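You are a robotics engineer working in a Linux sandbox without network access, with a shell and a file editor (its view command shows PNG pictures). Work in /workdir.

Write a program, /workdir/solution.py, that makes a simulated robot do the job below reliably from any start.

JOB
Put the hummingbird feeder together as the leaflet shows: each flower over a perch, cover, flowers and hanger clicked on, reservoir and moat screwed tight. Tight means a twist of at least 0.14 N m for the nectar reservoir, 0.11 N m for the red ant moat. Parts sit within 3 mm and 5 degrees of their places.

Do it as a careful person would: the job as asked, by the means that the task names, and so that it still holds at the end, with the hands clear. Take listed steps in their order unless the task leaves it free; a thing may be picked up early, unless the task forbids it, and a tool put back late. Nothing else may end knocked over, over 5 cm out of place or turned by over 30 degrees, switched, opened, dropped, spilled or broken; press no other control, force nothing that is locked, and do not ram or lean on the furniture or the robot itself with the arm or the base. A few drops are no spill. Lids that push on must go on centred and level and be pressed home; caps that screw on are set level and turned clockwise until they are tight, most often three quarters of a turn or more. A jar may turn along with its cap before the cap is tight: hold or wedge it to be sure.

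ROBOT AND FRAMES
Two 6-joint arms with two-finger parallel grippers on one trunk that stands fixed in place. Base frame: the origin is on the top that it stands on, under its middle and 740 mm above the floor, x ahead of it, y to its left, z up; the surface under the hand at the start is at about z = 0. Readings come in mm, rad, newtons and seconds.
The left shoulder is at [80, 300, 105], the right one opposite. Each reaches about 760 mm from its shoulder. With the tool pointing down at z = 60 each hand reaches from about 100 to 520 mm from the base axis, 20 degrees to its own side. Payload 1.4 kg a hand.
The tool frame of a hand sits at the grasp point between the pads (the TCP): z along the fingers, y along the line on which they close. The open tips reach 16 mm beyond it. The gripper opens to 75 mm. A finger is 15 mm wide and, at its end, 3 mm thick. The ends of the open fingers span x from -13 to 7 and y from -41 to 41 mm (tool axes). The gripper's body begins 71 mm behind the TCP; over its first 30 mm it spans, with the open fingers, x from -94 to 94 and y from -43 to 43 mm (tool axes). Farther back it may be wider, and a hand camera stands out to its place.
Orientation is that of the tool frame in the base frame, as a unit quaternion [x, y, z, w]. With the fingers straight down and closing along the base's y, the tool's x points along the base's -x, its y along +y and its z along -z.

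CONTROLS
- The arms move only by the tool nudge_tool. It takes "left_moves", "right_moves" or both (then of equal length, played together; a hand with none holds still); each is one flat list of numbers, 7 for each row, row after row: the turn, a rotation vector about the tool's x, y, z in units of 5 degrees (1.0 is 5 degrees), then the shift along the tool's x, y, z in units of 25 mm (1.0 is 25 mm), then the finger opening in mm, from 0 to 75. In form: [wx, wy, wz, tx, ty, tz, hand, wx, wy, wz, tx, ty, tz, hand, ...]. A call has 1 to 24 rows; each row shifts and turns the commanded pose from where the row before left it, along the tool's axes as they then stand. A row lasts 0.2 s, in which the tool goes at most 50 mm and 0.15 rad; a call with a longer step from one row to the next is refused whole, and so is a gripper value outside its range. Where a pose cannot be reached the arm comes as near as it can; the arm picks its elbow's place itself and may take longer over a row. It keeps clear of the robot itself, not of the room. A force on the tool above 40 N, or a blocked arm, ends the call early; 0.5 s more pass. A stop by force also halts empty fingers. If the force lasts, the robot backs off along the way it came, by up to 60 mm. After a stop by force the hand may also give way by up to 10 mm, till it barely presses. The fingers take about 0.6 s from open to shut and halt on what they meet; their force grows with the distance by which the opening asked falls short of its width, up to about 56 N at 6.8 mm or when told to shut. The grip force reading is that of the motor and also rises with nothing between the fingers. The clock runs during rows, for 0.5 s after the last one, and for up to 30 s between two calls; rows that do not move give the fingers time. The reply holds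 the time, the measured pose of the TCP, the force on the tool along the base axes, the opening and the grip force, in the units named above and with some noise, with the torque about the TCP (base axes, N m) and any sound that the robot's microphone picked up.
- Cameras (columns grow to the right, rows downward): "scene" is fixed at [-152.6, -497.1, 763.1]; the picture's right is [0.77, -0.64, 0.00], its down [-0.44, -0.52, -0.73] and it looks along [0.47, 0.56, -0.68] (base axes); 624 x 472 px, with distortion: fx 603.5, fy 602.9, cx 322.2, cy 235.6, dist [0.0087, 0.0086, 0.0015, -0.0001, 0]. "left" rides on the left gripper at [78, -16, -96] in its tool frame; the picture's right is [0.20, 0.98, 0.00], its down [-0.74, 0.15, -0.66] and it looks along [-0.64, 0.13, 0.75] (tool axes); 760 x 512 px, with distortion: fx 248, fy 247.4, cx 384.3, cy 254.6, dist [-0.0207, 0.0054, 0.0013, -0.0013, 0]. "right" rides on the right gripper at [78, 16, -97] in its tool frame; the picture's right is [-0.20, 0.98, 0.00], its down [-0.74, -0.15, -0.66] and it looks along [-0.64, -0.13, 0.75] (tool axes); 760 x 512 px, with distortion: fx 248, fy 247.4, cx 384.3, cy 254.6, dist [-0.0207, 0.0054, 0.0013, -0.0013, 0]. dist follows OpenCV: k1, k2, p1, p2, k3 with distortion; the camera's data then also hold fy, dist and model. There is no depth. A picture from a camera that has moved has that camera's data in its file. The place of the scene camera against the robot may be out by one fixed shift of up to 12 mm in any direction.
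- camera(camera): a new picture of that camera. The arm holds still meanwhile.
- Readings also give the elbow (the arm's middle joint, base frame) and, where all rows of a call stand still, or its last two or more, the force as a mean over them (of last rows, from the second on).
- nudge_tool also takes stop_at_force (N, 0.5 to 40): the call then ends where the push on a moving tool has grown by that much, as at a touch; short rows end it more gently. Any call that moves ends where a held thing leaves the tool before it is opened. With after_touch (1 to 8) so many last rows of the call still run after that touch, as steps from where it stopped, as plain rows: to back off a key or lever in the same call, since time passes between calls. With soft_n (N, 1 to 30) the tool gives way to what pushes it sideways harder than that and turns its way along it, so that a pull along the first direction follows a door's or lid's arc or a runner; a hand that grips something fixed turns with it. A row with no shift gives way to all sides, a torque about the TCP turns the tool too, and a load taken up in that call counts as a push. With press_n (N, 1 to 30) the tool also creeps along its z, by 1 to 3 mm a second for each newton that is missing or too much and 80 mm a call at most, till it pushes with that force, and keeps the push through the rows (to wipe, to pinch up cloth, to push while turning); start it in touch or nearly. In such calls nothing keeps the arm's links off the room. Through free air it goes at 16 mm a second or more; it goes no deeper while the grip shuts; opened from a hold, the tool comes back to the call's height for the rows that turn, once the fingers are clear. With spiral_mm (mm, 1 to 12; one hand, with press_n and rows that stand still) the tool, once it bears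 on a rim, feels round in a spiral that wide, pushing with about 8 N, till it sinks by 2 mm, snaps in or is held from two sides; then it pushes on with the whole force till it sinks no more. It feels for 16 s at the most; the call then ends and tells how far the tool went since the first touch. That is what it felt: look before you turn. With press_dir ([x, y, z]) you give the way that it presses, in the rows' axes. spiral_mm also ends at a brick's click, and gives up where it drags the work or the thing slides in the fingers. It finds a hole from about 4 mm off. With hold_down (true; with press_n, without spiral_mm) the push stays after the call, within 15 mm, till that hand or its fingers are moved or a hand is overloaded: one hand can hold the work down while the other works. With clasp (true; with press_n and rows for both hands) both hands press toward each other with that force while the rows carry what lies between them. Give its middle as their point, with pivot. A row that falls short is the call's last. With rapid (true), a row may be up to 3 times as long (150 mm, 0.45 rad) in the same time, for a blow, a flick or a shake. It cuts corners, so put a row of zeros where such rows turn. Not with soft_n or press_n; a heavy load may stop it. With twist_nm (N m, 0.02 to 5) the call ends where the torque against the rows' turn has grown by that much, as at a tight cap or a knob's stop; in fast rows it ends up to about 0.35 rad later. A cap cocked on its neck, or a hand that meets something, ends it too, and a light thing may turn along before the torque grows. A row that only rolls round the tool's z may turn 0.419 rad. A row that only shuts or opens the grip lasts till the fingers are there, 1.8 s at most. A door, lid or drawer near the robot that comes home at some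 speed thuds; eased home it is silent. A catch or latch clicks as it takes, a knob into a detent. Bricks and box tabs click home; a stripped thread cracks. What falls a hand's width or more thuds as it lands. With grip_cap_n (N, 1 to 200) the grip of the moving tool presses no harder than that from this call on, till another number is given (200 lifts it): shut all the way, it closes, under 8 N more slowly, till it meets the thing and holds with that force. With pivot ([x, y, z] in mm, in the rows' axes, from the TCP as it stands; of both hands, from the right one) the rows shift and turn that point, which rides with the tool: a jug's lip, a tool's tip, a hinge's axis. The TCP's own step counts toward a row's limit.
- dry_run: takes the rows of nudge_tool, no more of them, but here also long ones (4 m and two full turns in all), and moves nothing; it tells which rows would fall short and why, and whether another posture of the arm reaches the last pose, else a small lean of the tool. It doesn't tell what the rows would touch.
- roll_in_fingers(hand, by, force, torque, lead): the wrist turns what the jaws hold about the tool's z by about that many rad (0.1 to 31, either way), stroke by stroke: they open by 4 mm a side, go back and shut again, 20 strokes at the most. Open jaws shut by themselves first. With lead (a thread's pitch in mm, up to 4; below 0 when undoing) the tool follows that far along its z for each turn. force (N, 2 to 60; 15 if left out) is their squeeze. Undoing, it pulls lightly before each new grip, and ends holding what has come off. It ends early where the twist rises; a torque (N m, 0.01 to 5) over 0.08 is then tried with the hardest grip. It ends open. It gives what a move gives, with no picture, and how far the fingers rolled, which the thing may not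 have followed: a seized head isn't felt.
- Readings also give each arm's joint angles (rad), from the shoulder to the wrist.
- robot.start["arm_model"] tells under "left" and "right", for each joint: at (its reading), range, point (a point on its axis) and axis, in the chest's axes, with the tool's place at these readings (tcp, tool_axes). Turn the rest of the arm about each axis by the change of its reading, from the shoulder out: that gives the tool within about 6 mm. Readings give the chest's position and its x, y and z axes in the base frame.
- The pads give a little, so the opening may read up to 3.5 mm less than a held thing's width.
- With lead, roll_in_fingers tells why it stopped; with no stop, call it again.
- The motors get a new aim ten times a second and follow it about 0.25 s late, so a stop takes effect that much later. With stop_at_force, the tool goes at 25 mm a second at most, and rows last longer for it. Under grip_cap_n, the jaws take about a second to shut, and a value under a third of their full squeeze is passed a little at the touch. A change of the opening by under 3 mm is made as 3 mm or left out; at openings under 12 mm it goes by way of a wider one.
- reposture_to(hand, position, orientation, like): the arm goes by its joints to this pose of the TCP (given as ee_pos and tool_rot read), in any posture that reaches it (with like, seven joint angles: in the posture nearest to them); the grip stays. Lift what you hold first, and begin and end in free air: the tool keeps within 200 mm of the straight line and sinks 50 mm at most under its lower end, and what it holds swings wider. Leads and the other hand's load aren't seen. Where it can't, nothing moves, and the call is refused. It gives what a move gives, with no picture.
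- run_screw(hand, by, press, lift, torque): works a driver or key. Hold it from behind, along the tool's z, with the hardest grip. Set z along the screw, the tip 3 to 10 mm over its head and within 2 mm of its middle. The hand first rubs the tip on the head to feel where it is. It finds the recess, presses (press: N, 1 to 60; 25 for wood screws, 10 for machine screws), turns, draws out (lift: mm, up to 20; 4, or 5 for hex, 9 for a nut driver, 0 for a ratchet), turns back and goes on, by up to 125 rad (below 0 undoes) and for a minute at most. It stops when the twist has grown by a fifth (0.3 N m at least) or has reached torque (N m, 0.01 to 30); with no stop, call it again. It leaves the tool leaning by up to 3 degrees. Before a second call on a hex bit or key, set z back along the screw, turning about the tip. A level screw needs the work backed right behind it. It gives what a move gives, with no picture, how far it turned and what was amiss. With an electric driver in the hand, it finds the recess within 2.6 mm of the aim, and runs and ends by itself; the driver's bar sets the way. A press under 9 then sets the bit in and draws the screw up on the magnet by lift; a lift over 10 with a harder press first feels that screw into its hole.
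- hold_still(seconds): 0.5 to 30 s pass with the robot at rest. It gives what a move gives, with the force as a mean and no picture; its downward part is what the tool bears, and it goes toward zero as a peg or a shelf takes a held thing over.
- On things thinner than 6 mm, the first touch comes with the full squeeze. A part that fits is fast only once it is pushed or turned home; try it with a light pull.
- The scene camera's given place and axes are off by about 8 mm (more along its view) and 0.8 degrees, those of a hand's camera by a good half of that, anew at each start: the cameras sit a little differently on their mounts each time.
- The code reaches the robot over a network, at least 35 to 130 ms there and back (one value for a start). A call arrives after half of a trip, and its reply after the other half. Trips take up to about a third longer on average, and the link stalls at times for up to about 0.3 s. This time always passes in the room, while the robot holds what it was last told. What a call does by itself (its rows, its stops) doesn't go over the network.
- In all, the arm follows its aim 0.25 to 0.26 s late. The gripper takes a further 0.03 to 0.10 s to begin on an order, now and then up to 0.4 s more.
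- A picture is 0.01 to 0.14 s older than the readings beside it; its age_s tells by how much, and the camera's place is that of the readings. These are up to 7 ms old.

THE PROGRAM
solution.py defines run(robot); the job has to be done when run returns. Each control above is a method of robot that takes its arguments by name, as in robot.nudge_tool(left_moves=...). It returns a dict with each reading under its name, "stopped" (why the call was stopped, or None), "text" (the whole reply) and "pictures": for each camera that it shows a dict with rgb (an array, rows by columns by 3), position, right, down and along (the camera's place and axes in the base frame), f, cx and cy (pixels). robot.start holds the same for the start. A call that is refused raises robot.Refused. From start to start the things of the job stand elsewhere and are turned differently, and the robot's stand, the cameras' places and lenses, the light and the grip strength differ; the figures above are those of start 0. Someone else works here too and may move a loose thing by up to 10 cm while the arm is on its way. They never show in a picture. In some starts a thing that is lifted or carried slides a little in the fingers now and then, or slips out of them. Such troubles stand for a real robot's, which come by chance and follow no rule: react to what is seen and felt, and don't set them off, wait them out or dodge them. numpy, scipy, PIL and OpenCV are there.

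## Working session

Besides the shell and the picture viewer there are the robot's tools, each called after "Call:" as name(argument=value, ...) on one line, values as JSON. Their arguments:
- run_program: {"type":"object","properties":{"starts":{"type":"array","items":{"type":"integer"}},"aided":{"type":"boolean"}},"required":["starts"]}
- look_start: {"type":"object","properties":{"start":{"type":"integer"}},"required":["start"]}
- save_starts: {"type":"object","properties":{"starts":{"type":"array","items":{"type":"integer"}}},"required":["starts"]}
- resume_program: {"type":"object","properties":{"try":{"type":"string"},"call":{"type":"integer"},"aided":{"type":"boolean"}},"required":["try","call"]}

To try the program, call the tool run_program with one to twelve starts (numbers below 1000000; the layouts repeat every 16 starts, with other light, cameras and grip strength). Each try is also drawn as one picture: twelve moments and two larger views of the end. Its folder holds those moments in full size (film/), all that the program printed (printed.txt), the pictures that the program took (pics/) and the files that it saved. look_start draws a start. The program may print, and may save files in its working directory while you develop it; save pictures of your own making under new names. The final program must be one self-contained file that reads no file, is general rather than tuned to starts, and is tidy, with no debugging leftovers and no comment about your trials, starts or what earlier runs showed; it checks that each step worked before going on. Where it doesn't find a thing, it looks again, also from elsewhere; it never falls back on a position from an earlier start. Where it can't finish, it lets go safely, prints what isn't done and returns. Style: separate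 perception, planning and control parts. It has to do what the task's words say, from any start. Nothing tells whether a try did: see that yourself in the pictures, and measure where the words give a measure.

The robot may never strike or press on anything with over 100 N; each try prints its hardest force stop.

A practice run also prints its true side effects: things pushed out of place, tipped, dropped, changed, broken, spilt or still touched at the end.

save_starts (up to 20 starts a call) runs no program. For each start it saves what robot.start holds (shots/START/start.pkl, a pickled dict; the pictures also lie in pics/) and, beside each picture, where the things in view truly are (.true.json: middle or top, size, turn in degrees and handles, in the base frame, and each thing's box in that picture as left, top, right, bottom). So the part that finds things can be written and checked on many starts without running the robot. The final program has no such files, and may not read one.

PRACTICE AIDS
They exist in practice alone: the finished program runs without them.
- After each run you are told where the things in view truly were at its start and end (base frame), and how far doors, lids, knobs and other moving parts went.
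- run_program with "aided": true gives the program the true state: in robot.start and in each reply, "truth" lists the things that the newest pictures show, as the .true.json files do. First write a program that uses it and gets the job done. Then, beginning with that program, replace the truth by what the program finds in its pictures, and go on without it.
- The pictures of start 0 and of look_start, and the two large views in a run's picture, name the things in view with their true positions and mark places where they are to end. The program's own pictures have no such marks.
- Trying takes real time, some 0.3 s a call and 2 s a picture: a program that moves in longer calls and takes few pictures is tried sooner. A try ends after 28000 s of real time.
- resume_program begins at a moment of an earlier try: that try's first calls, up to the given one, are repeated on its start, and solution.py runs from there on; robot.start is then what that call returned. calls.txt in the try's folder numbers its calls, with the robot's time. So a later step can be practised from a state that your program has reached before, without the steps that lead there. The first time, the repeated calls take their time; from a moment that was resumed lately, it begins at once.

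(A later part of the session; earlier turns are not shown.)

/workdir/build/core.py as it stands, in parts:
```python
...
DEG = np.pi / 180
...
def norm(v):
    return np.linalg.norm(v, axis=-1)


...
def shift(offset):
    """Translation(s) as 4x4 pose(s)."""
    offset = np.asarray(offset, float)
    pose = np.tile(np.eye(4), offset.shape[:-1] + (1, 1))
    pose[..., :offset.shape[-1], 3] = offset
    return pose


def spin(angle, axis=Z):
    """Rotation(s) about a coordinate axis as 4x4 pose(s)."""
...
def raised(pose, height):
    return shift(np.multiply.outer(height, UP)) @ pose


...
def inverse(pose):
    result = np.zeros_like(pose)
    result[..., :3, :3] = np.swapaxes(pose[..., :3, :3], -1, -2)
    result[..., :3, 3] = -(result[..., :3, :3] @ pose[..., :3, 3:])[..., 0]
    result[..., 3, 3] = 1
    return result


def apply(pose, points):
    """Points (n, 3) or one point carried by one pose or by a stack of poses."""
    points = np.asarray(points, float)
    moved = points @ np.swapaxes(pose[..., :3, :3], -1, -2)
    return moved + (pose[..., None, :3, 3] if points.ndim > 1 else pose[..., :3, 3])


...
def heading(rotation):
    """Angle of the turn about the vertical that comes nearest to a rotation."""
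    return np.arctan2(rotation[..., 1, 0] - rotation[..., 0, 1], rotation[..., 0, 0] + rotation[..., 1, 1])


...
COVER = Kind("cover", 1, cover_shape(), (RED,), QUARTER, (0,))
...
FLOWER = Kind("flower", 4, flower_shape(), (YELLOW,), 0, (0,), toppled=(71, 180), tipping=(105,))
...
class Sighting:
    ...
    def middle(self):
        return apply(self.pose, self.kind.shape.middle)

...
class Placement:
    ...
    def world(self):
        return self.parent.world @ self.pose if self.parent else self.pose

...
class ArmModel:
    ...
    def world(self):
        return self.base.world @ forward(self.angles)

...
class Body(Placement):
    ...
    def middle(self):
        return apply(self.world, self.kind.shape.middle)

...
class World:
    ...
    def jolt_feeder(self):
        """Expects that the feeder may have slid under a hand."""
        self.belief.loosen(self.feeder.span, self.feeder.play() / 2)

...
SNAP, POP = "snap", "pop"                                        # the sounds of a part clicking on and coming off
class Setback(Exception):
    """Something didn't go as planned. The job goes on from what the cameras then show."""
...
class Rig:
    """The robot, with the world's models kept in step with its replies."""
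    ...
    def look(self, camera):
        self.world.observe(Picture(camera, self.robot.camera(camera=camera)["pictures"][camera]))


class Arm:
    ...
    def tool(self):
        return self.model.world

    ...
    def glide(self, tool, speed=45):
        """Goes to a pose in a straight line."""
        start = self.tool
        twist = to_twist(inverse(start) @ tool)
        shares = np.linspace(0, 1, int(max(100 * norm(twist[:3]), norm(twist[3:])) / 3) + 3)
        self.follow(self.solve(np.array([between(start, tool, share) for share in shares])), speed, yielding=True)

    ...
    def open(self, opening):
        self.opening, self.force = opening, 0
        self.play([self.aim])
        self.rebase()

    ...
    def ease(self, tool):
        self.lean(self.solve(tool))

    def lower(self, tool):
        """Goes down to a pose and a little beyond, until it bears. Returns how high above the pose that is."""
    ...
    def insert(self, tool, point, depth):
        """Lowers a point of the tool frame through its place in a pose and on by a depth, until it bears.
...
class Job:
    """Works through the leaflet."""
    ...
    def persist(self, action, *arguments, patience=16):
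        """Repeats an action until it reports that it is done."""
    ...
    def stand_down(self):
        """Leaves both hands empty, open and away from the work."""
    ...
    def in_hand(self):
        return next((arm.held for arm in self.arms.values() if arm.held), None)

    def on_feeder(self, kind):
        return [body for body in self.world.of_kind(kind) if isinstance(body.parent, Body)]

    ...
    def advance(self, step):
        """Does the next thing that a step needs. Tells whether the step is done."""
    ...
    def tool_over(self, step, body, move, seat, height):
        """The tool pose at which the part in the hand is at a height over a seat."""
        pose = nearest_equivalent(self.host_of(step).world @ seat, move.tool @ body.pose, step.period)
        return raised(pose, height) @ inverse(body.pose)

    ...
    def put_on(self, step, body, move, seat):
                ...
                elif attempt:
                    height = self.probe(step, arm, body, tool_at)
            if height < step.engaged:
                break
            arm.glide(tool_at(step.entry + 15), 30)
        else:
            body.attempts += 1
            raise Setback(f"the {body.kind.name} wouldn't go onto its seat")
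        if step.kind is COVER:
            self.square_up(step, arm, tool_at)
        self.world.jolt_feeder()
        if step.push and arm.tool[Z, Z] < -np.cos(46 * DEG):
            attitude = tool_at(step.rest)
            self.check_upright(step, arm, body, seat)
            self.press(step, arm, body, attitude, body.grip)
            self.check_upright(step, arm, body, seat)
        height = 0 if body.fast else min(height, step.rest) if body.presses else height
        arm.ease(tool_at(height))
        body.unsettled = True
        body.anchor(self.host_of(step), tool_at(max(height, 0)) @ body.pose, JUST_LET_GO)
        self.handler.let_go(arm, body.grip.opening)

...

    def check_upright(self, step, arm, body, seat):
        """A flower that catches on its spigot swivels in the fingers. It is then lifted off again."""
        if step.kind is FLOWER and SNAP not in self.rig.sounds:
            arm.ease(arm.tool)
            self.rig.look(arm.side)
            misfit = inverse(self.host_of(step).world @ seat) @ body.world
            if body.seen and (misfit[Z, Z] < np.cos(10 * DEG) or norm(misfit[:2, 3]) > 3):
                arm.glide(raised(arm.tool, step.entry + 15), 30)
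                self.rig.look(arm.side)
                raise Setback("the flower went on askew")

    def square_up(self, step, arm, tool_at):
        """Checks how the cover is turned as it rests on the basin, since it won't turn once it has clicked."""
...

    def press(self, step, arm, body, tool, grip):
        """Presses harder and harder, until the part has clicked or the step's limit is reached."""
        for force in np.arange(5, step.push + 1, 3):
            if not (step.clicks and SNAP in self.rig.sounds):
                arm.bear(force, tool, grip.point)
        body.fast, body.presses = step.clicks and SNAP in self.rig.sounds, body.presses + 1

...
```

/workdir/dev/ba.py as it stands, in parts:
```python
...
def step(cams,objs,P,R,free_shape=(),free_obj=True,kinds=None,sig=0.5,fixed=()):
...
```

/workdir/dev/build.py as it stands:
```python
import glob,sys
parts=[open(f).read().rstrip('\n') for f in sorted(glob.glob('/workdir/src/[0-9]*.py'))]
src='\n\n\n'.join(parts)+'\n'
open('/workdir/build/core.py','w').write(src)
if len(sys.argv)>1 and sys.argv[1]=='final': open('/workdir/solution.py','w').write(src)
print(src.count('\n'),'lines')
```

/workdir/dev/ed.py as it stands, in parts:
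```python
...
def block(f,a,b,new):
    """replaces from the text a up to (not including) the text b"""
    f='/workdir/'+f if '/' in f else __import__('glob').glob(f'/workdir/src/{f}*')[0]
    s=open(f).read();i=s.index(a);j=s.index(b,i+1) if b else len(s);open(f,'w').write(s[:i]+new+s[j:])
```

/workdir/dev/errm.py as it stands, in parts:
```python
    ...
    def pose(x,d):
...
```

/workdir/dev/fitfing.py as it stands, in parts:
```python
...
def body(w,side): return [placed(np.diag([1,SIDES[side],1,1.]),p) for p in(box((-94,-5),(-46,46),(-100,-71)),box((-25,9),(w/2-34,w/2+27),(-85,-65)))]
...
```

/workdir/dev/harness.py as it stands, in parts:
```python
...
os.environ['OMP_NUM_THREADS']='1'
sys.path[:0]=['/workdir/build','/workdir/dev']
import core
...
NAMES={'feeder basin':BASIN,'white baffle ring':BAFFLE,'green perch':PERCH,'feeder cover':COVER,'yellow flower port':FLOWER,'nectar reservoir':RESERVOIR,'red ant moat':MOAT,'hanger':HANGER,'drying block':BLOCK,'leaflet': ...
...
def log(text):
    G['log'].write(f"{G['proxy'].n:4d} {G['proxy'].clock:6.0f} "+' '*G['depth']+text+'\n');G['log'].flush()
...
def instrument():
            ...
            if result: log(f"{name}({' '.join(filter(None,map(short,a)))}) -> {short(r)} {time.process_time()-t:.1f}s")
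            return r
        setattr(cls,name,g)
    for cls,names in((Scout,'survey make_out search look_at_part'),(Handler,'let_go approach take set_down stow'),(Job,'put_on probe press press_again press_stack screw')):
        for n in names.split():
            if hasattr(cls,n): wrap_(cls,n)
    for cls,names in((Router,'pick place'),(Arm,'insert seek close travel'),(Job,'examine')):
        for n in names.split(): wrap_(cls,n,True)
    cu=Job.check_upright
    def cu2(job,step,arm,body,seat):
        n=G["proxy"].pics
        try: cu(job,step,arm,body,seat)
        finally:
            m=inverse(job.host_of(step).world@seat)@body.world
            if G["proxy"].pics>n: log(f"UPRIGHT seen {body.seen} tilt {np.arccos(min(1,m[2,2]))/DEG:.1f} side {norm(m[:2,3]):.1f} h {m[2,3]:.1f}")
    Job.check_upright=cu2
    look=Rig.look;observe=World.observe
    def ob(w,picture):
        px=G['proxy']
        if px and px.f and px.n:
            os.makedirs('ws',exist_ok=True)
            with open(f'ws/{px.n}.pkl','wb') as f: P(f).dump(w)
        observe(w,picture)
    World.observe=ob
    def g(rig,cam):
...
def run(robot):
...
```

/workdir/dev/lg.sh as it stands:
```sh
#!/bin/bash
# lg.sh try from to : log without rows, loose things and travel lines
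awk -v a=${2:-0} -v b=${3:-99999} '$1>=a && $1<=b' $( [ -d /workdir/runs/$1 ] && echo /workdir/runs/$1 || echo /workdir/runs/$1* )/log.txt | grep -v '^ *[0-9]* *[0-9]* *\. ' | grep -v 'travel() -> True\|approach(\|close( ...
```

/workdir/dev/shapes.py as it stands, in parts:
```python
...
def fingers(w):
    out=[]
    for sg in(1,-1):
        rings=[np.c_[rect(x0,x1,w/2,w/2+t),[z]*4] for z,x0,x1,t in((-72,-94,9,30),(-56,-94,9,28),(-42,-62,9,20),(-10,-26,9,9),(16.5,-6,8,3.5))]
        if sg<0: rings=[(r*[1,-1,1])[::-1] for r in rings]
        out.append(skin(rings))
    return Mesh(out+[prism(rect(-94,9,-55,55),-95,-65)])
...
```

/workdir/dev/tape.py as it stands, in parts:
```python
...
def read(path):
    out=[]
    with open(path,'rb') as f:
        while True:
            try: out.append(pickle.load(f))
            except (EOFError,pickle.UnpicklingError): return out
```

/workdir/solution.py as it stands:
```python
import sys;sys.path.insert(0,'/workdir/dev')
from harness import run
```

Call:
resume_program(try="059_start83", call=261, aided=true)

```text
start 83: the program ran to its end; ended at 1173 s after 286 calls; force stops 0; side effects: none; picture: runs/065_start83/film.png
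truly, at the start (base frame, mm): feeder basin middle [263.0, -73.0, 13.0], turned 61.0 degrees; white baffle ring middle [501.0, -208.0, 9.0], turned 172.0 degrees; green perch middle [224.0, 364.0, 10.0], turned 14.0 degrees; green perch middle [179.0, 188.0, 10.0], turned 50.0 degrees; green perch middle [401.0, -391.0, 10.0], turned 128.0 degrees; green perch middle [309.0, -529.0, 10.0], turned 42.0 degrees; feeder cover middle [407.0, 154.0, 15.0], turned 107.0 degrees; yellow flower port middle [255.0, -304.0, 11.0], turned 51.0 degrees; yellow flower port middle [177.0, -404.0, 11.0], turned 18.0 degrees; yellow flower port middle [314.0, -251.0, 11.0], turned 108.0 degrees; yellow flower port middle [481.0, -19.0, 11.0], turned -14.0 degrees; nectar reservoir middle [489.0, -365.0, 29.0], turned 84.0 degrees; red ant moat middle [623.0, -413.0, 20.0], turned 161.0 degrees; hanger middle [460.0, -89.0, 8.0], turned 117.0 degrees; drying block middle [460.0, -300.0, 13.0], turned -90.0 degrees; leaflet middle [664.0, -130.0, 133.0], turned -90.0 degrees
truly, at the end (base frame, mm): feeder basin middle [280.0, -16.0, 13.0], turned -89.0 degrees; white baffle ring middle [280.0, -16.0, 13.0], turned 113.0 degrees; green perch middle [212.0, -86.0, 14.0], turned -134.0 degrees; green perch middle [348.0, 54.0, 14.0], turned 46.0 degrees; green perch middle [210.0, 52.0, 14.0], turned 136.0 degrees; green perch middle [350.0, -84.0, 14.0], turned -44.0 degrees; feeder cover middle [280.0, -16.0, 34.0], turned 91.0 degrees; yellow flower port middle [245.0, 18.0, 41.0], turned -49.0 degrees; yellow flower port middle [314.0, 19.0, 42.0], turned -92.0 degrees; yellow flower port middle [315.0, -50.0, 41.0], turned -4.0 degrees; yellow flower port middle [246.0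, -51.0, 41.0], turned -40.0 degrees; nectar reservoir middle [489.0, -392.0, 28.0], turned -97.0 degrees; red ant moat middle [623.0, -413.0, 20.0], turned 161.0 degrees; hanger middle [460.0, -89.0, 8.0], turned 117.0 degrees; drying block middle [460.0, -300.0, 13.0], turned -90.0 degrees; leaflet middle [664.0, -130.0, 133.0], turned -90.0 degrees
ENOUGH
calls 547 pics 66 clock 1173 real 731 cpu 104
```

```bash
cd /workdir; grep "EXP\|UPRIGHT\|pick()\|place()\|search\|SETB\|HEARD\|examine" runs/065_start83/log.txt | cut -c1-150 | sed -n '/EXP drop/,$p'
```

```text
 345    748 EXP drop [([235.0, -3.0, 42.0], 73), ([286.0, 170.0, 11.0], 180), ([144.0, 123.0, 12.0], 70), ([258.0, -198.0, 12.0], 70)]
 345    748 search()
 348    758 pick() -> [right tilt22 at[225.   7.  54.] c5.7 b[] gNone] 2.1s
 348    758 pick() -> [right tilt35 at[281. 164.  27.] c12.9 b[] gNone] 1.3s
 348    758 pick() -> [right tilt36 at[130. 125.  23.] c4.7 b[] gNone] 1.6s
 348    758 pick() -> [right tilt36 at[130. 125.  23.] c4.7 b[] gNone] 1.7s
 355    784 place() -> [right tilt36 at[ 350. -186.   25.] c1.8 b[] gNone] 1.5s
 365    805 pick() -> [right tilt0 at[ 351. -180.   26.] c0.0 b[] gNone] 0.6s
 372    820 place() -> [right tilt2 at[312. -53.  59.] c0.0 b[] g3] 0.0s
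 384    839  UPRIGHT seen True tilt 0.3 side 0.1 h 3.8
 388    849     . r 7r F[ 0.6  1.3 14. ] Tz0.01 w26.3 z55.6 HEARD snap
 392    854 examine(flower flower@[312. -52.  41.]) -> True 0.0s
 392    854 pick() -> [left tilt40 at[288. 176.  26.] c13.0 b[] gNone] 2.5s
 392    854 pick() -> [right tilt35 at[ 259. -208.   21.] c2.1 b[] gNone] 2.4s
 392    854 pick() -> [right tilt22 at[225.   7.  54.] c5.7 b[] gNone] 2.1s
 392    854 pick() -> [right tilt35 at[ 259. -208.   21.] c2.1 b[] gNone] 2.5s
 400    876 place() -> [right tilt36 at[ 347. -178.   24.] c1.8 b[] gNone] 1.8s
 409    895 pick() -> [right tilt0 at[ 352. -180.   26.] c0.0 b[] gNone] 0.5s
 416    906 place() -> [right tilt3 at[243. -51.  59.] c0.0 b[] g2] 0.0s
 428    924  UPRIGHT seen True tilt 0.2 side 0.1 h 2.6
 430    928     . r 7r F[-0.5  1.4  7.1] Tz-0.01 w26.3 z59.9 HEARD snap
 434    934 examine(flower flower@[243. -52.  41.]) -> True 0.0s
 434    934 pick() -> [right tilt35 at[284. 162.  27.] c13.0 b[] gNone] 1.3s
 434    934 pick() -> [right tilt22 at[225.   7.  54.] c5.7 b[] gNone] 1.7s
 434    934 pick() -> [right tilt22 at[225.   7.  54.] c5.7 b[] gNone] 1.9s
 441    951 place() -> [right tilt53 at[ 350. -187.   28.] c2.1 b[] gNone] 1.4s
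 450    968 pick() -> [right tilt0 at[ 351. -180.   26.] c0.0 b[] gNone] 0.4s
 458    984 place() -> [right tilt1 at[241.  19.  58.] c0.0 b[] g1] 0.0s
 470   1002  UPRIGHT seen True tilt 0.5 side 0.2 h 4.0
 473   1009     . r 7r F[0.2 1.3 9. ] Tz-0.02 w26.3 z57.4 HEARD snap
 477   1014 examine(flower flower@[242.  17.  41.]) -> True 0.0s
 477   1014 pick() -> [right tilt35 at[280. 164.  27.] c13.0 b[] gNone] 2.6s
 487   1034 place() -> [right tilt39 at[ 290. -209.   34.] c10.7 b[] gNone] 1.7s
 497   1055 pick() -> [right tilt22 at[ 292. -200.   22.] c2.9 b[] gNone] 1.8s
 506   1079 place() -> [right tilt50 at[264. 158.  23.] c2.1 b[] gNone] 1.6s
 516   1100 pick() -> [left tilt0 at[270. 162.  26.] c0.0 b[] gNone] 0.3s
 526   1122 place() -> [left tilt2 at[313.  19.  58.] c0.0 b[] g0] 0.0s
 540   1161  UPRIGHT seen True tilt 0.4 side 0.5 h 3.9
 543   1168     . l 7r F[-2.   0.8  4.7] Tz0.06 w26.3 z56.3 HEARD snap
 547   1173 examine(flower flower@[311.  17.  41.]) -> True 0.0s
```

```bash
cd /workdir; cat > dev/exp_bias.py <<'E'
w=job.world;rng=np.random.default_rng(limit.get('seed',0));LU=Job.line_up;count=collections.Counter()
def line_up(job,step,body,move,seat,second):
    LU(job,step,body,move,seat,second)
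    count[id(body)]+=1
    if step.kind.name in limit['kinds'] and count[id(body)]<=limit.get('times',1):
        a=rng.choice([0,np.pi])+rng.normal()*.5 if step.kind is FLOWER else rng.uniform(0,6.28);r=rng.uniform(*limit['r']);arm=job.arms[move.side]
        d=arm.tool[:3,:3].T@np.r_[(spin(a)@arm.tool)[:2,0 if step.kind is FLOWER else 1],0];d*=r/norm(d)
        body.pose=shift(d)@body.pose;log(f'EXP bias {d}')
Job.line_up=line_up
PR=Job.check_upright
def cu(job,step,arm,body,seat):
    try: PR(job,step,arm,body,seat)
    finally:
        c=[t for t in px.last.get('truth') or [] if NAMES[t['name']] is FLOWER and norm(np.array(t['centre'])-body.middle)<20]
        if c: log(f"EXP truth {c[0]['centre']} tilt {c[0]['tilt']}")
Job.check_upright=cu
job.run()
E
echo '{"setbacks":12,"exp":"exp_bias.py","kinds":["flower"],"r":[1.8,3.6],"until":"reservoir","seed":1}' > dev/limit.json
```

```text
(no output)
```

Call:
resume_program(try="059_start83", call=261, aided=true)

```text
start 83: the program ran to its end; ended at 812 s after 132 calls; force stops 0; side effects: none; picture: runs/066_start83/film.png
truly, at the start (base frame, mm): feeder basin middle [263.0, -73.0, 13.0], turned 61.0 degrees; white baffle ring middle [501.0, -208.0, 9.0], turned 172.0 degrees; green perch middle [224.0, 364.0, 10.0], turned 14.0 degrees; green perch middle [179.0, 188.0, 10.0], turned 50.0 degrees; green perch middle [401.0, -391.0, 10.0], turned 128.0 degrees; green perch middle [309.0, -529.0, 10.0], turned 42.0 degrees; feeder cover middle [407.0, 154.0, 15.0], turned 107.0 degrees; yellow flower port middle [255.0, -304.0, 11.0], turned 51.0 degrees; yellow flower port middle [177.0, -404.0, 11.0], turned 18.0 degrees; yellow flower port middle [314.0, -251.0, 11.0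], turned 108.0 degrees; yellow flower port middle [481.0, -19.0, 11.0], turned -14.0 degrees; nectar reservoir middle [489.0, -365.0, 29.0], turned 84.0 degrees; red ant moat middle [623.0, -413.0, 20.0], turned 161.0 degrees; hanger middle [460.0, -89.0, 8.0], turned 117.0 degrees; drying block middle [460.0, -300.0, 13.0], turned -90.0 degrees; leaflet middle [664.0, -130.0, 133.0], turned -90.0 degrees
truly, at the end (base frame, mm): feeder basin middle [281.0, -16.0, 13.0], turned -90.0 degrees; white baffle ring middle [281.0, -16.0, 13.0], turned 113.0 degrees; green perch middle [212.0, -85.0, 14.0], turned -134.0 degrees; green perch middle [350.0, 54.0, 14.0], turned 45.0 degrees; green perch middle [211.0, 53.0, 14.0], turned 135.0 degrees; green perch middle [350.0, -85.0, 14.0], turned -45.0 degrees; feeder cover middle [281.0, -16.0, 34.0], turned 90.0 degrees; yellow flower port middle [246.0, 19.0, 41.0], turned -137.0 degrees; yellow flower port middle [315.0, 19.0, 41.0], turned -28.0 degrees; yellow flower port middle [316.0, -50.0, 41.0], turned 80.0 degrees; yellow flower port middle [246.0, -51.0, 42.0], turned 14.0 degrees; nectar reservoir middle [489.0, -392.0, 28.0], turned -97.0 degrees; red ant moat middle [623.0, -413.0, 20.0], turned 161.0 degrees; hanger middle [460.0, -89.0, 8.0], turned 117.0 degrees; drying block middle [460.0, -300.0, 13.0], turned -90.0 degrees; leaflet middle [664.0, -130.0, 133.0], turned -90.0 degrees
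ENOUGH
calls 393 pics 30 clock 812 real 344 cpu 29
```

```bash
cd /workdir; grep "EXP\|UPRIGHT\|insert\|seek\|SETB\|HEARD\|examine" $(ls -d runs/* | tail -1)/log.txt | cut -c1-150
```

```text
 273    590  EXP bias [ 1.9 -0.8  0. ]
 279    598  insert(7.50) -> 0.68 0.0s
 281    600  UPRIGHT seen True tilt 1.1 side 0.2 h 4.1
 281    600  EXP truth [316.0, -50.0, 45.0] tilt 2
 285    609     . r 7r F[ 0.9  1.1 15.3] Tz0.03 w26.3 z56.1 HEARD snap
 285    609  EXP truth [316.0, -50.0, 41.0] tilt 1
 289    614 examine(flower flower@[313. -51.  41.]) -> True 0.0s
 302    640  EXP bias [-1.8 -1.4 -0.3]
 308    650  insert(7.50) -> 0.48 0.0s
 310    651  UPRIGHT seen False tilt 0.6 side 2.2 h 4.0
 310    651  EXP truth [246.0, 19.0, 45.0] tilt 1
 313    658     . r 7r F[ 0.9 -2.9  7.2] Tz-0.01 w26.3 z62.2 HEARD snap
 313    658  EXP truth [246.0, 19.0, 41.0] tilt 1
 317    663 examine(flower flower@[245.  18.  41.]) -> True 0.0s
 334    699  EXP bias [-2.4 -0.7  0.4]
 339    708  insert(7.50) -> 5.44 0.0s
 341    726  seek() ->  0.0s
 354    744  insert(7.50) -> -0.21 0.0s
 356    745  UPRIGHT seen True tilt 0.1 side 0.3 h 3.5
 356    745  EXP truth [247.0, -51.0, 45.0] tilt 1
 359    752     . r 7r F[0.8 2.3 5.9] Tz-0.01 w26.6 z55.2 HEARD snap
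 359    752  EXP truth [247.0, -51.0, 42.0] tilt 2
 363    757 examine(flower flower@[244. -51.  41.]) -> True 0.0s
 377    788  EXP bias [ 1.7 -0.4  0.7]
 383    796  insert(7.50) -> 1.26 0.0s
 385    798  UPRIGHT seen True tilt 0.5 side 1.4 h 4.7
 385    798  EXP truth [316.0, 18.0, 46.0] tilt 4
 389    807     . r 7r F[-1.   3.4 11.7] Tz0.06 w26.3 z52.6 HEARD snap
 389    807  EXP truth [315.0, 19.0, 41.0] tilt 1
 393    812 examine(flower flower@[312.  19.  41.]) -> True 0.0s
```

```bash
cd /workdir; echo '{"setbacks":12,"exp":"exp_bias.py","kinds":["flower"],"r":[2.3,3.2],"times":2,"until":"reservoir","seed":5}' > dev/limit.json
```

```text
(no output)
```

Call:
resume_program(try="059_start83", call=261, aided=true)

```text
start 83: the program ran to its end; ended at 820 s after 129 calls; force stops 0; side effects: none; picture: runs/067_start83/film.png
truly, at the start (base frame, mm): feeder basin middle [263.0, -73.0, 13.0], turned 61.0 degrees; white baffle ring middle [501.0, -208.0, 9.0], turned 172.0 degrees; green perch middle [224.0, 364.0, 10.0], turned 14.0 degrees; green perch middle [179.0, 188.0, 10.0], turned 50.0 degrees; green perch middle [401.0, -391.0, 10.0], turned 128.0 degrees; green perch middle [309.0, -529.0, 10.0], turned 42.0 degrees; feeder cover middle [407.0, 154.0, 15.0], turned 107.0 degrees; yellow flower port middle [255.0, -304.0, 11.0], turned 51.0 degrees; yellow flower port middle [177.0, -404.0, 11.0], turned 18.0 degrees; yellow flower port middle [314.0, -251.0, 11.0], turned 108.0 degrees; yellow flower port middle [481.0, -19.0, 11.0], turned -14.0 degrees; nectar reservoir middle [489.0, -365.0, 29.0], turned 84.0 degrees; red ant moat middle [623.0, -413.0, 20.0], turned 161.0 degrees; hanger middle [460.0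, -89.0, 8.0], turned 117.0 degrees; drying block middle [460.0, -300.0, 13.0], turned -90.0 degrees; leaflet middle [664.0, -130.0, 133.0], turned -90.0 degrees
truly, at the end (base frame, mm): feeder basin middle [280.0, -16.0, 13.0], turned -90.0 degrees; white baffle ring middle [280.0, -16.0, 13.0], turned 112.0 degrees; green perch middle [211.0, -86.0, 14.0], turned -135.0 degrees; green perch middle [348.0, 53.0, 14.0], turned 45.0 degrees; green perch middle [210.0, 53.0, 14.0], turned 135.0 degrees; green perch middle [349.0, -85.0, 14.0], turned -45.0 degrees; feeder cover middle [280.0, -16.0, 34.0], turned 91.0 degrees; yellow flower port middle [315.0, -51.0, 42.0], turned 14.0 degrees; yellow flower port middle [245.0, 19.0, 42.0], turned 152.0 degrees; yellow flower port middle [245.0, -51.0, 41.0], turned 171.0 degrees; yellow flower port middle [314.0, 19.0, 42.0], turned -14.0 degrees; nectar reservoir middle [489.0, -392.0, 28.0], turned -97.0 degrees; red ant moat middle [623.0, -413.0, 20.0], turned 161.0 degrees; hanger middle [460.0, -89.0, 8.0], turned 117.0 degrees; drying block middle [460.0, -300.0, 13.0], turned -90.0 degrees; leaflet middle [664.0, -130.0, 133.0], turned -90.0 degrees
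ENOUGH
calls 390 pics 28 clock 819 real 209 cpu 33
```

```bash
cd /workdir; grep "EXP\|UPRIGHT\|insert\|seek\|SETB\|HEARD\|examine" $(ls -d runs/* | tail -1)/log.txt | cut -c1-150
```

```text
 272    591  EXP bias [-2.2 -1.7  0. ]
 276    597  insert(7.50) -> 6.82 0.0s
 278    616  seek() ->  0.0s
 286    632  EXP bias [-2.3  0.5  0. ]
 292    643  insert(7.50) -> 0.33 0.1s
 294    644  UPRIGHT seen True tilt 2.6 side 0.7 h 3.9
 294    644  EXP truth [245.0, -51.0, 45.0] tilt 3
 297    651     . r 7r F[-1.  -1.   7.2] Tz0.03 w26.3 z59.1 HEARD snap
 297    651  EXP truth [245.0, -51.0, 42.0] tilt 3
 301    656 examine(flower flower@[243. -51.  41.]) -> True 0.0s
 313    684  EXP bias [2.2 0.6 0.4]
 319    693  insert(7.50) -> -0.01 0.0s
 321    694  UPRIGHT seen True tilt 6.1 side 2.3 h 3.0
 321    694  EXP truth [315.0, -51.0, 45.0] tilt 2
 324    701     . r 7r F[-2.4 -0.2  6.2] Tz-0.01 w26.3 z54.3 HEARD snap
 324    701  EXP truth [315.0, -50.0, 41.0] tilt 1
 328    706 examine(flower flower@[313. -51.  41.]) -> True 0.0s
 341    730  EXP bias [ 2.8 -1.2 -1. ]
 346    738  insert(7.50) -> 5.78 0.0s
 348    747  seek() ->  0.0s
 350    748  UPRIGHT seen True tilt 4.3 side 1.6 h 4.1
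 350    748  EXP truth [315.0, 20.0, 46.0] tilt 7
 358    766     . r 7r F[-0.4 -1.3 19.5] Tz0.01 w26.6 z53.5 HEARD snap
 358    766  EXP truth [314.0, 19.0, 41.0] tilt 2
 362    771 examine(flower flower@[313.  17.  41.]) -> True 0.0s
 374    794  EXP bias [1.9 1.6 1.1]
 380    804  insert(7.50) -> 3.15 0.1s
 382    805  UPRIGHT seen True tilt 5.8 side 2.5 h 7.8
 382    805  EXP truth [244.0, 19.0, 48.0] tilt 2
 386    814     . r 7r F[ 2.   0.  10.1] Tz-0.01 w26.3 z64.2 HEARD snap
 386    814  EXP truth [245.0, 18.0, 41.0] tilt 1
 390    819 examine(flower flower@[243.  18.  41.]) -> True 0.0s
```

```bash
cd /workdir; grep "== CK" runs/059_start83/log.txt | tr -s ' ' | uniq | sed -n 20,40p | tr '\n' ';'; echo '{"setbacks":12,"exp":"exp_bias.py","kinds":["hanger"],"r":[1.8,2.2],"times":3,"seed":2}' > dev/limit.json;  echo '{"try":"059_start83","call":616}' > dev/resume.json
```

```text
 471 996 == CK a moat; 498 1052 == CK a moat; 616 1324 == CK a moat; 616 1324 == CK a hanger; 660 1403 == CK a hanger; 678 1441 == CK a hanger; 678 1441 == CK review ; 680 1447 == CK review ; 683 1457 == CK review ; 686 1469 == CK review ;
```

Call:
resume_program(try="059_start83", call=616, aided=true)

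```text
start 83: the program ran to its end; ended at 1499 s after 82 calls; force stops 0; side effects: none; picture: runs/068_start83/film.png
truly, at the start (base frame, mm): feeder basin middle [263.0, -73.0, 13.0], turned 61.0 degrees; white baffle ring middle [501.0, -208.0, 9.0], turned 172.0 degrees; green perch middle [224.0, 364.0, 10.0], turned 14.0 degrees; green perch middle [179.0, 188.0, 10.0], turned 50.0 degrees; green perch middle [401.0, -391.0, 10.0], turned 128.0 degrees; green perch middle [309.0, -529.0, 10.0], turned 42.0 degrees; feeder cover middle [407.0, 154.0, 15.0], turned 107.0 degrees; yellow flower port middle [255.0, -304.0, 11.0], turned 51.0 degrees; yellow flower port middle [177.0, -404.0, 11.0], turned 18.0 degrees; yellow flower port middle [314.0, -251.0, 11.0], turned 108.0 degrees; yellow flower port middle [481.0, -19.0, 11.0], turned -14.0 degrees; nectar reservoir middle [489.0, -365.0, 29.0], turned 84.0 degrees; red ant moat middle [623.0, -413.0, 20.0], turned 161.0 degrees; hanger middle [460.0, -89.0, 8.0], turned 117.0 degrees; drying block middle [460.0, -300.0, 13.0], turned -90.0 degrees; leaflet middle [664.0, -130.0, 133.0], turned -90.0 degrees
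truly, at the end (base frame, mm): feeder basin middle [266.0, -1.0, 13.0], turned 171.0 degrees; white baffle ring middle [266.0, -1.0, 13.0], turned 14.0 degrees; green perch middle [208.0, 78.0, 14.0], turned 126.0 degrees; green perch middle [324.0, -80.0, 14.0], turned -54.0 degrees; green perch middle [344.0, 57.0, 14.0], turned 36.0 degrees; green perch middle [187.0, -59.0, 14.0], turned -144.0 degrees; feeder cover middle [266.0, -1.0, 34.0], turned -9.0 degrees; yellow flower port middle [305.0, 28.0, 41.0], turned 125.0 degrees; yellow flower port middle [237.0, 38.0, 42.0], turned 54.0 degrees; yellow flower port middle [226.0, -30.0, 41.0], turned -19.0 degrees; yellow flower port middle [295.0, -40.0, 41.0], turned -128.0 degrees; nectar reservoir middle [266.0, -1.0, 107.0], turned 12.0 degrees; red ant moat middle [266.0, -1.0, 189.0], turned -158.0 degrees; hanger middle [266.0, -1.0, 229.0], turned 85.0 degrees; drying block middle [460.0, -300.0, 13.0], turned -90.0 degrees; leaflet middle [664.0, -130.0, 133.0], turned -90.0 degrees
[696] The feeder is put together. 
calls 698 pics 20 clock 1499 real 134 cpu 35
```

```bash
cd /workdir; grep "EXP\|probe\|insert\|seek\|SETB\|HEARD\|examine" $(ls -d runs/* | tail -1)/log.txt | cut -c1-150
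```

```text
 647   1387  EXP bias [ 0.7 -0.1 -1.8]
 652   1395  insert(10.00) -> 7.98 0.0s
 659   1402  EXP bias [-0.6  0.7  1.6]
 666   1413  insert(10.00) -> -0.32 0.0s
 670   1418 examine(hanger hanger@[265.  -3. 229.]) -> True 0.0s
 685   1453     . r 7r F[-0.6 -0.2 13.2] Tz-0.03 w16.9 z224.5 HEARD snap
 689   1458 examine(hanger hanger@[265.  -4. 228.]) -> True 0.0s
 691   1463 examine(perch perch@[322. -83.  14.]) -> True 2.5s
 693   1478 examine(perch perch@[185. -60.  14.]) -> True 8.1s
 696   1488 examine(perch perch@[207.  76.  15.]) -> True 2.6s
 696   1488 examine(perch perch@[343.  54.  14.]) -> True 0.0s
```

```bash
cd /workdir; echo '{"setbacks":12,"exp":"exp_bias.py","kinds":["hanger"],"r":[2.6,2.8],"times":3,"seed":3}' > dev/limit.json
```

```text
(no output)
```

Call:
resume_program(try="059_start83", call=616, aided=true)

```text
start 83: the program ran to its end; ended at 1540 s after 113 calls; force stops 0; side effects: none; picture: runs/069_start83/film.png
truly, at the start (base frame, mm): feeder basin middle [263.0, -73.0, 13.0], turned 61.0 degrees; white baffle ring middle [501.0, -208.0, 9.0], turned 172.0 degrees; green perch middle [224.0, 364.0, 10.0], turned 14.0 degrees; green perch middle [179.0, 188.0, 10.0], turned 50.0 degrees; green perch middle [401.0, -391.0, 10.0], turned 128.0 degrees; green perch middle [309.0, -529.0, 10.0], turned 42.0 degrees; feeder cover middle [407.0, 154.0, 15.0], turned 107.0 degrees; yellow flower port middle [255.0, -304.0, 11.0], turned 51.0 degrees; yellow flower port middle [177.0, -404.0, 11.0], turned 18.0 degrees; yellow flower port middle [314.0, -251.0, 11.0], turned 108.0 degrees; yellow flower port middle [481.0, -19.0, 11.0], turned -14.0 degrees; nectar reservoir middle [489.0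, -365.0, 29.0], turned 84.0 degrees; red ant moat middle [623.0, -413.0, 20.0], turned 161.0 degrees; hanger middle [460.0, -89.0, 8.0], turned 117.0 degrees; drying block middle [460.0, -300.0, 13.0], turned -90.0 degrees; leaflet middle [664.0, -130.0, 133.0], turned -90.0 degrees
truly, at the end (base frame, mm): feeder basin middle [266.0, -1.0, 13.0], turned 171.0 degrees; green perch middle [208.0, 78.0, 14.0], turned 126.0 degrees; green perch middle [324.0, -80.0, 14.0], turned -54.0 degrees; green perch middle [344.0, 57.0, 14.0], turned 36.0 degrees; green perch middle [187.0, -59.0, 14.0], turned -144.0 degrees; feeder cover middle [266.0, -1.0, 34.0], turned -9.0 degrees; yellow flower port middle [305.0, 28.0, 41.0], turned 125.0 degrees; yellow flower port middle [237.0, 38.0, 42.0], turned 54.0 degrees; yellow flower port middle [226.0, -30.0, 41.0], turned -19.0 degrees; yellow flower port middle [295.0, -40.0, 41.0], turned -128.0 degrees; nectar reservoir middle [266.0, -1.0, 107.0], turned 12.0 degrees; red ant moat middle [266.0, -1.0, 189.0], turned -158.0 degrees; hanger middle [266.0, -1.0, 229.0], turned 85.0 degrees; drying block middle [460.0, -300.0, 13.0], turned -90.0 degrees; leaflet middle [664.0, -130.0, 133.0], turned -90.0 degrees
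[727] The feeder is put together. 
calls 729 pics 24 clock 1540 real 159 cpu 34
```

```bash
cd /workdir; grep "EXP\|probe\|insert\|seek\|SETB\|HEARD\|examine(h" $(ls -d runs/* | tail -1)/log.txt | cut -c1-150
```

```text
 657   1400  EXP bias [ 0.6  2.3 -1.2]
 661   1407  insert(10.00) -> 9.56 0.0s
 668   1413  EXP bias [-0.9  0.9  2.4]
 672   1419  insert(10.00) -> 9.24 0.0s
 672   1419  probe(hanger hanger@[267.  -3. 239.])
 677   1425   insert(10.00) -> 9.94 0.0s
 682   1432   insert(10.00) -> 10.09 0.0s
 687   1439   insert(10.00) -> 9.92 0.0s
 695   1450   insert(10.00) -> -0.77 0.0s
 699   1454 examine(hanger hanger@[265.  -3. 230.]) -> True 0.0s
 714   1490     . r 7r F[ 0.2 -1.1 17.4] Tz-0.02 w16.9 z226.6 HEARD snap
 718   1496 examine(hanger hanger@[264.  -4. 228.]) -> True 0.0s
```

```bash
cd /workdir; cat > dev/exp_askew.py <<'E'
PR=Job.check_upright;count=collections.Counter()
def cu(job,step,arm,body,seat):
    count[id(body)]+=1
    PR(job,step,arm,body,seat@shift([4.5,0,0]) if count[id(body)]<=limit['times'] else seat)
Job.check_upright=cu
adv=Job.advance
def a(job,step):
    if len(job.on_feeder(FLOWER))>=1 and step.kind is FLOWER: raise KeyError
    return adv(job,step)
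job.persist(lambda: job.advance(STEPS[3]) or len([b for b in job.on_feeder(FLOWER) if b.fast])>=1)
job.stand_down()
E
echo '{"setbacks":12,"exp":"exp_askew.py","times":2}' > dev/limit.json;  echo '{"try":"059_start83","call":261}' > dev/resume.json
```

```text
(no output)
```

Call:
resume_program(try="059_start83", call=261, aided=true)

```text
start 83: the program ran to its end; ended at 877 s after 134 calls; force stops 0; side effects: none; picture: runs/070_start83/film.png
truly, at the start (base frame, mm): feeder basin middle [263.0, -73.0, 13.0], turned 61.0 degrees; white baffle ring middle [501.0, -208.0, 9.0], turned 172.0 degrees; green perch middle [224.0, 364.0, 10.0], turned 14.0 degrees; green perch middle [179.0, 188.0, 10.0], turned 50.0 degrees; green perch middle [401.0, -391.0, 10.0], turned 128.0 degrees; green perch middle [309.0, -529.0, 10.0], turned 42.0 degrees; feeder cover middle [407.0, 154.0, 15.0], turned 107.0 degrees; yellow flower port middle [255.0, -304.0, 11.0], turned 51.0 degrees; yellow flower port middle [177.0, -404.0, 11.0], turned 18.0 degrees; yellow flower port middle [314.0, -251.0, 11.0], turned 108.0 degrees; yellow flower port middle [481.0, -19.0, 11.0], turned -14.0 degrees; nectar reservoir middle [489.0, -365.0, 29.0], turned 84.0 degrees; red ant moat middle [623.0, -413.0, 20.0], turned 161.0 degrees; hanger middle [460.0, -89.0, 8.0], turned 117.0 degrees; drying block middle [460.0, -300.0, 13.0], turned -90.0 degrees; leaflet middle [664.0, -130.0, 133.0], turned -90.0 degrees
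truly, at the end (base frame, mm): feeder basin middle [197.0, 93.0, 13.0], turned -74.0 degrees; white baffle ring middle [196.0, 93.0, 13.0], turned 128.0 degrees; green perch middle [149.0, 8.0, 14.0], turned -119.0 degrees; green perch middle [111.0, 140.0, 14.0], turned 151.0 degrees; green perch middle [282.0, 46.0, 14.0], turned -29.0 degrees; feeder cover middle [197.0, 93.0, 34.0], turned 106.0 degrees; yellow flower port middle [173.0, 50.0, 41.0], turned -58.0 degrees; yellow flower port middle [177.0, -404.0, 11.0], turned 18.0 degrees; yellow flower port middle [154.0, 117.0, 41.0], turned -40.0 degrees; yellow flower port middle [481.0, -19.0, 11.0], turned -14.0 degrees; nectar reservoir middle [489.0, -392.0, 28.0], turned -97.0 degrees; red ant moat middle [623.0, -413.0, 20.0], turned 161.0 degrees; hanger middle [460.0, -89.0, 8.0], turned 117.0 degrees; drying block middle [460.0, -300.0, 13.0], turned -90.0 degrees; leaflet middle [664.0, -130.0, 133.0], turned -90.0 degrees
[282] the flower went on askew. [297] the flower went on askew. [300] the right arm fell short. [323] the flower or the feeder has shifted. [340] the flower went on askew. [373] the flower went on askew. 
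calls 395 pics 35 clock 877 real 338 cpu 78
```

```bash
cd /workdir; grep "EXP\|UPRIGHT\|insert\|seek\|SETB\|HEARD\|examine\|stow\|put_on\|take(" $(ls -d runs/* | tail -1)/log.txt | cut -c1-150;  echo '{"setbacks":8}' > dev/limit.json
```

```text
 261    565 take(flower@[ 309. -252.   11.] [right tilt0 at[ 309. -252.   26.] c0.0 b[] gNone])
 268    582 put_on(flower flower@[ 311. -252.   45.] [right tilt1 at[244. -50.  59.] c0.0 b[] g2])
 278    599  insert(7.50) -> 0.58 0.0s
 282    603  UPRIGHT seen True tilt 0.2 side 5.8 h 30.1
 282    603  SETBACK the flower went on askew
 282    603 put_on(flower flower@[243. -50.  71.] [right tilt0 at[241.  18.  58.] c0.0 b[] g1])
 293    624  insert(7.50) -> -0.34 0.0s
 297    628  UPRIGHT seen True tilt 0.4 side 3.9 h 25.3
 297    628  SETBACK the flower went on askew
 297    628 stow(flower@[241.  17.  66.])
 300    635     . r 6r F[-4.8 -4.4 26.9] Tz0.00 w26.3 z58.5 HEARD snap
 300    635   SETBACK the right arm fell short
 300    635 stow(flower@[152. 115.  34.])
 308    646 take(flower@[ 249. -304.   11.] [right tilt10 at[ 250. -305.   26.] c0.0 b[] gNone])
 315    666 put_on(flower flower@[ 250. -305.   42.] [right tilt11 at[311. -50.  59.] c0.0 b[] g3])
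 323    690  SETBACK the flower or the feeder has shifted
 323    690 put_on(flower flower@[311. -52.  57.] [right tilt10 at[234.  74.  59.] c0.0 b[] g0])
 334    726  insert(7.50) -> 4.28 0.0s
 336    745  seek() ->  0.0s
 340    752  UPRIGHT seen True tilt 1.1 side 2.1 h 25.1
 340    752  SETBACK the flower went on askew
 340    752 stow(flower@[244.  69.  66.])
 349    771 take(flower@[ 151. -120.   11.] [left tilt0 at[ 151. -120.   26.] c0.0 b[] gNone])
 359    797 put_on(flower flower@[ 150. -123.   46.] [left tilt0 at[239.  70.  56.] c0.1 b[] g0])
 369    814  insert(7.50) -> 0.93 0.0s
 373    822  UPRIGHT seen True tilt 0.3 side 4.1 h 29.7
 373    822  SETBACK the flower went on askew
 373    822 put_on(flower flower@[240.  71.  70.] [left tilt1 at[172.  50.  56.] c0.1 b[] g3])
 384    851  insert(7.50) -> -0.15 0.1s
 386    852  UPRIGHT seen True tilt 0.6 side 2.0 h 3.5
 389    860     . l 7r F[-0.8  0.5  8.2] Tz-0.02 w26.3 z54.8 HEARD snap
```

```bash
cd /workdir; bash dev/lg.sh 070_start83 292 308 | cut -c1-170; sed -n 120,150p src/60_room.py
```

```text
293 insert(7.50) -> -0.34 
295 LOOK right floH[0.7 0.3 0.8] 
297 LOOK right perF! floH[-4 2.9 15.2] perF!
297 UPRIGHT seen True tilt 0.4 side 3.9 h 25.3
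297 SETBACK the flower went on askew
297 PRINT Trying again: the flower went on askew.
297 == CK <lambda> 
297 stow(flower@[241 17 66])
297 set_down(flower@[241 17 66] [right tilt1 at[149 120 25] c0.0 b[] g0])
299 LOOK right floH[-0.9 1.3 1.3] perF!
300 SETBACK the right arm fell short
300 PRINT Trying again: the right arm fell short.
300 == CK <lambda> 
300 stow(flower@[152 115 34])
300 set_down(flower@[152 115 34] [right tilt1 at[149 120 25] c0.0 b[] g0])
302 LOOK right floH[1.2 1.3 1.1] perF!
308 LOOK right perF! perF!
308 pick() -> [right tilt30 at[174 -402 25] c0.4 b[] gNone] 
308 pick() -> [right tilt10 at[250 -305 26] c0.0 b[] gNone] 
308 pick() -> [right tilt20 at[477 -24 26] c0.2 b[] gNone] 
308 pick() -> [right tilt10 at[250 -305 26] c0.0 b[] gNone] 
    gaps, rates = judge(nodes)
    if gaps[1] < -1:
        return None
    narrowest = min(5, gaps[:2].min() - 2)
    usable = (gaps > max(narrowest, 5)) | (np.arange(len(nodes)) < 2)
    nodes, rates = nodes[usable], np.r_[1, 1, rates[usable][2:]]
    costs = 25 + cdist(nodes * JOINT_REACH, nodes * JOINT_REACH) * np.minimum(rates, rates[:, None])
    checked, best, least = {}, None, np.inf
    for _ in range(120):
        totals, previous = dijkstra(costs, indices=0, return_predecessors=True)
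        if totals[1] >= 0.85 * least:
            break
        legs, node = [], 1
        while node:
            legs.insert(0, (previous[node], node))
            node = previous[node]
        for a, b in legs:
            if (a, b) not in checked:
                q = densified(nodes[a], nodes[b], 7)
                gaps, rates = judge(q)
                checked[a, b], checked[b, a] = (q, gaps), (q[::-1], gaps[::-1])
                length = norm((nodes[b] - nodes[a]) * JOINT_REACH)
                costs[a, b] = costs[b, a] = 25 + length * rates.mean() if gaps.min() >= narrowest else np.inf
        total = sum(costs[leg] for leg in legs)
        if total < least:
            best, least = legs, total
    if best is None:
        return None
    return tuple(np.concatenate([checked[leg][part][k > 0:] for k, leg in enumerate(best)]) for part in (0, 1))
```

```bash
cd /workdir; python3 - <<'E'
import sys; sys.path.insert(0,'/workdir/dev'); from ed import *
block('80','        if step.kind is COVER:\n            self.square_up','        height = 0 if body.fast','''        if step.kind in (COVER, FLOWER):
            self.square_up(step, arm, body, tool_at)
        self.world.jolt_feeder()
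        if step.push and arm.tool[Z, Z] < -np.cos(46 * DEG):
            self.press(step, arm, body, tool_at(step.rest), body.grip)
''')
block('80','    def check_upright','    def press(self','''    def square_up(self, step, arm, body, tool_at):
        """Looks how a part rests on its seat, and sets it straight before it is clicked on.

        The cover won't turn once it has clicked. A flower that catches on its spigot swivels in the fingers.
        """
        for _ in range(3):
            if SNAP in self.rig.sounds:
                return
            arm.ease(arm.tool)
            self.rig.look(arm.side)
            seated, foot = tool_at(step.rest), body.pose[:3, 3]
            if body.seen and norm((apply(seated, foot) - apply(arm.tool, foot))[:2]) > 6:
                arm.glide(raised(arm.tool, step.entry + 15), 30)
                raise Setback(f"the {body.kind.name} went past its seat")
            motion = seated @ inverse(arm.tool)
            if motion[Z, Z] > np.cos(7 * DEG) and (not step.period or abs(heading(motion)) < 1.3 * DEG):
                return
            arm.glide(raised(seated, 2), 20)
            arm.lower(seated)

''')
s=open('/workdir/dev/harness.py').read()
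i=s.index("    cu=Job.check_upright");j=s.index("    look=Rig.look")
s=s[:i]+'''    cu=Job.square_up
    def cu2(job,step,arm,body,tool_at):
        def t(h):
            r=tool_at(h);m=r@inverse(arm.tool);f=body.pose[:3,3];d=apply(arm.tool,f)-apply(r,f)
            log(f"UPRIGHT {step.kind.name} seen {body.seen} tilt {np.arccos(min(1,m[2,2]))/DEG:.1f} turn {heading(m)/DEG:.1f} side {norm(d[:2]):.1f} h {d[2]:.1f}");return r
        cu(job,step,arm,body,t)
    Job.square_up=cu2
'''+s[j:]
open('/workdir/dev/harness.py','w').write(s)
E
cat > dev/exp_cock.py <<'E'
w=job.world;rng=np.random.default_rng(limit.get('seed',0));LU=Job.line_up;count=collections.Counter()
def line_up(job,step,body,move,seat,second):
    LU(job,step,body,move,seat,second)
    count[id(body)]+=1
    if step.kind is FLOWER and count[id(body)]<=1:
        arm=job.arms[move.side];a=rng.choice([-1,1])*rng.uniform(*limit['a'])*DEG;f=body.pose[:3,3]
        body.pose=shift(f)@spin(a,Y)@shift(-f)@body.pose;log(f'EXP cock {a/DEG:.0f}')
        arm.glide(job.tool_over(step,body,move,seat,step.entry+7),20)
Job.line_up=line_up
LK=Rig.look
def lk(rig,cam):
    LK(rig,cam);b=job.in_hand()
    if b and b.middle[2]<52 and norm(b.middle-w.feeder.middle)<70:
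        c=[t for t in px.last.get('truth') or [] if NAMES[t['name']] is FLOWER and norm(np.array(t['centre'])-b.middle)<20]
        if c: log(f"EXP truth {c[0]['centre']} tilt {c[0]['tilt']}")
Rig.look=lk
job.run()
E
python3 dev/build.py; echo '{"setbacks":12,"exp":"exp_cock.py","a":[12,20],"until":"reservoir","seed":1}' > dev/limit.json
```

```text
3145 lines
```

Call:
resume_program(try="059_start83", call=261, aided=true)

```text
start 83: the program ran to its end; ended at 1108 s after 271 calls; force stops 0; side effects: none; picture: runs/071_start83/film.png
truly, at the start (base frame, mm): feeder basin middle [263.0, -73.0, 13.0], turned 61.0 degrees; white baffle ring middle [501.0, -208.0, 9.0], turned 172.0 degrees; green perch middle [224.0, 364.0, 10.0], turned 14.0 degrees; green perch middle [179.0, 188.0, 10.0], turned 50.0 degrees; green perch middle [401.0, -391.0, 10.0], turned 128.0 degrees; green perch middle [309.0, -529.0, 10.0], turned 42.0 degrees; feeder cover middle [407.0, 154.0, 15.0], turned 107.0 degrees; yellow flower port middle [255.0, -304.0, 11.0], turned 51.0 degrees; yellow flower port middle [177.0, -404.0, 11.0], turned 18.0 degrees; yellow flower port middle [314.0, -251.0, 11.0], turned 108.0 degrees; yellow flower port middle [481.0, -19.0, 11.0], turned -14.0 degrees; nectar reservoir middle [489.0, -365.0, 29.0], turned 84.0 degrees; red ant moat middle [623.0, -413.0, 20.0], turned 161.0 degrees; hanger middle [460.0, -89.0, 8.0], turned 117.0 degrees; drying block middle [460.0, -300.0, 13.0], turned -90.0 degrees; leaflet middle [664.0, -130.0, 133.0], turned -90.0 degrees
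truly, at the end (base frame, mm): feeder basin middle [276.0, -12.0, 13.0], turned -89.0 degrees; white baffle ring middle [277.0, -12.0, 13.0], turned 114.0 degrees; green perch middle [209.0, -83.0, 14.0], turned -134.0 degrees; green perch middle [344.0, 59.0, 14.0], turned 46.0 degrees; green perch middle [205.0, 55.0, 14.0], turned 136.0 degrees; green perch middle [347.0, -79.0, 14.0], turned -44.0 degrees; feeder cover middle [276.0, -12.0, 34.0], turned 92.0 degrees; yellow flower port middle [241.0, 21.0, 42.0], turned -136.0 degrees; yellow flower port middle [312.0, -46.0, 42.0], turned -41.0 degrees; yellow flower port middle [243.0, -47.0, 42.0], turned 103.0 degrees; yellow flower port middle [310.0, 23.0, 42.0], turned 2.0 degrees; nectar reservoir middle [489.0, -392.0, 28.0], turned -97.0 degrees; red ant moat middle [623.0, -413.0, 20.0], turned 161.0 degrees; hanger middle [460.0, -89.0, 8.0], turned 117.0 degrees; drying block middle [460.0, -300.0, 13.0], turned -90.0 degrees; leaflet middle [664.0, -130.0, 133.0], turned -90.0 degrees
[302] the flower is no longer on the feeder. ENOUGH
calls 532 pics 53 clock 1107 real 538 cpu 66
```

```bash
cd /workdir; grep "EXP\|UPRIGHT\|insert\|seek\|SETB\|HEARD\|examine\|stow" $(ls -d runs/* | tail -1)/log.txt | cut -c1-150
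```

```text
 272    589  EXP cock -20
 278    604  insert(7.50) -> 7.56 0.0s
 280    611  seek() ->  0.0s
 282    613  EXP truth [317.0, -51.0, 46.0] tilt 24
 282    613  UPRIGHT flower seen False tilt 3.1 turn 0.4 side 0.9 h 3.9
 302    655  SETBACK the flower is no longer on the feeder
 314    687  EXP cock 13
 322    702  insert(7.50) -> 1.83 0.0s
 324    704  EXP truth [242.0, 22.0, 46.0] tilt 12
 324    704  UPRIGHT flower seen False tilt 0.0 turn 0.0 side 0.4 h 2.6
 340    734 examine(flower flower@[238.  23.  46.]) -> True 0.7s
 354    768     . l 7r F[-1.6  1.8  9.6] Tz0.03 w26.3 z58.2 HEARD snap
 358    773 examine(flower flower@[238.  23.  41.]) -> True 0.0s
 371    800  EXP cock 14
 379    816  insert(7.50) -> 1.31 0.0s
 381    818  EXP truth [308.0, 24.0, 46.0] tilt 10
 381    818  UPRIGHT flower seen True tilt 0.7 turn 0.1 side 2.2 h 2.6
 386    829     . r 7r F[ 1.2  2.6 11.9] Tz-0.01 w26.6 z53.0 HEARD snap
 390    834 examine(flower flower@[306.  24.  41.]) -> True 0.0s
 403    857  EXP cock 15
 411    874  insert(7.50) -> 1.43 0.0s
 413    875  EXP truth [310.0, -42.0, 46.0] tilt 13
 413    875  UPRIGHT flower seen True tilt 5.0 turn 0.5 side 2.0 h -3.9
 427    902 examine(flower flower@[310. -47.  44.]) -> True 0.0s
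 435    918     . r 7r F[-2.1 -0.7  4.4] Tz-0.02 w26.3 z57.4 HEARD snap
 439    923 examine(flower flower@[309. -46.  41.]) -> True 0.0s
 492   1032  EXP cock -15
 500   1049  insert(7.50) -> 1.49 0.0s
 502   1051  EXP truth [245.0, -46.0, 46.0] tilt 16
 502   1051  UPRIGHT flower seen False tilt 0.3 turn 0.1 side 0.3 h 2.2
 518   1081 examine(flower flower@[241. -48.  46.]) -> True 1.2s
 528   1102     . r 7r F[-1.6 -2.7  6.6] Tz-0.01 w26.3 z59.2 HEARD snap
 532   1107 examine(flower flower@[241. -48.  41.]) -> True 0.0s
```

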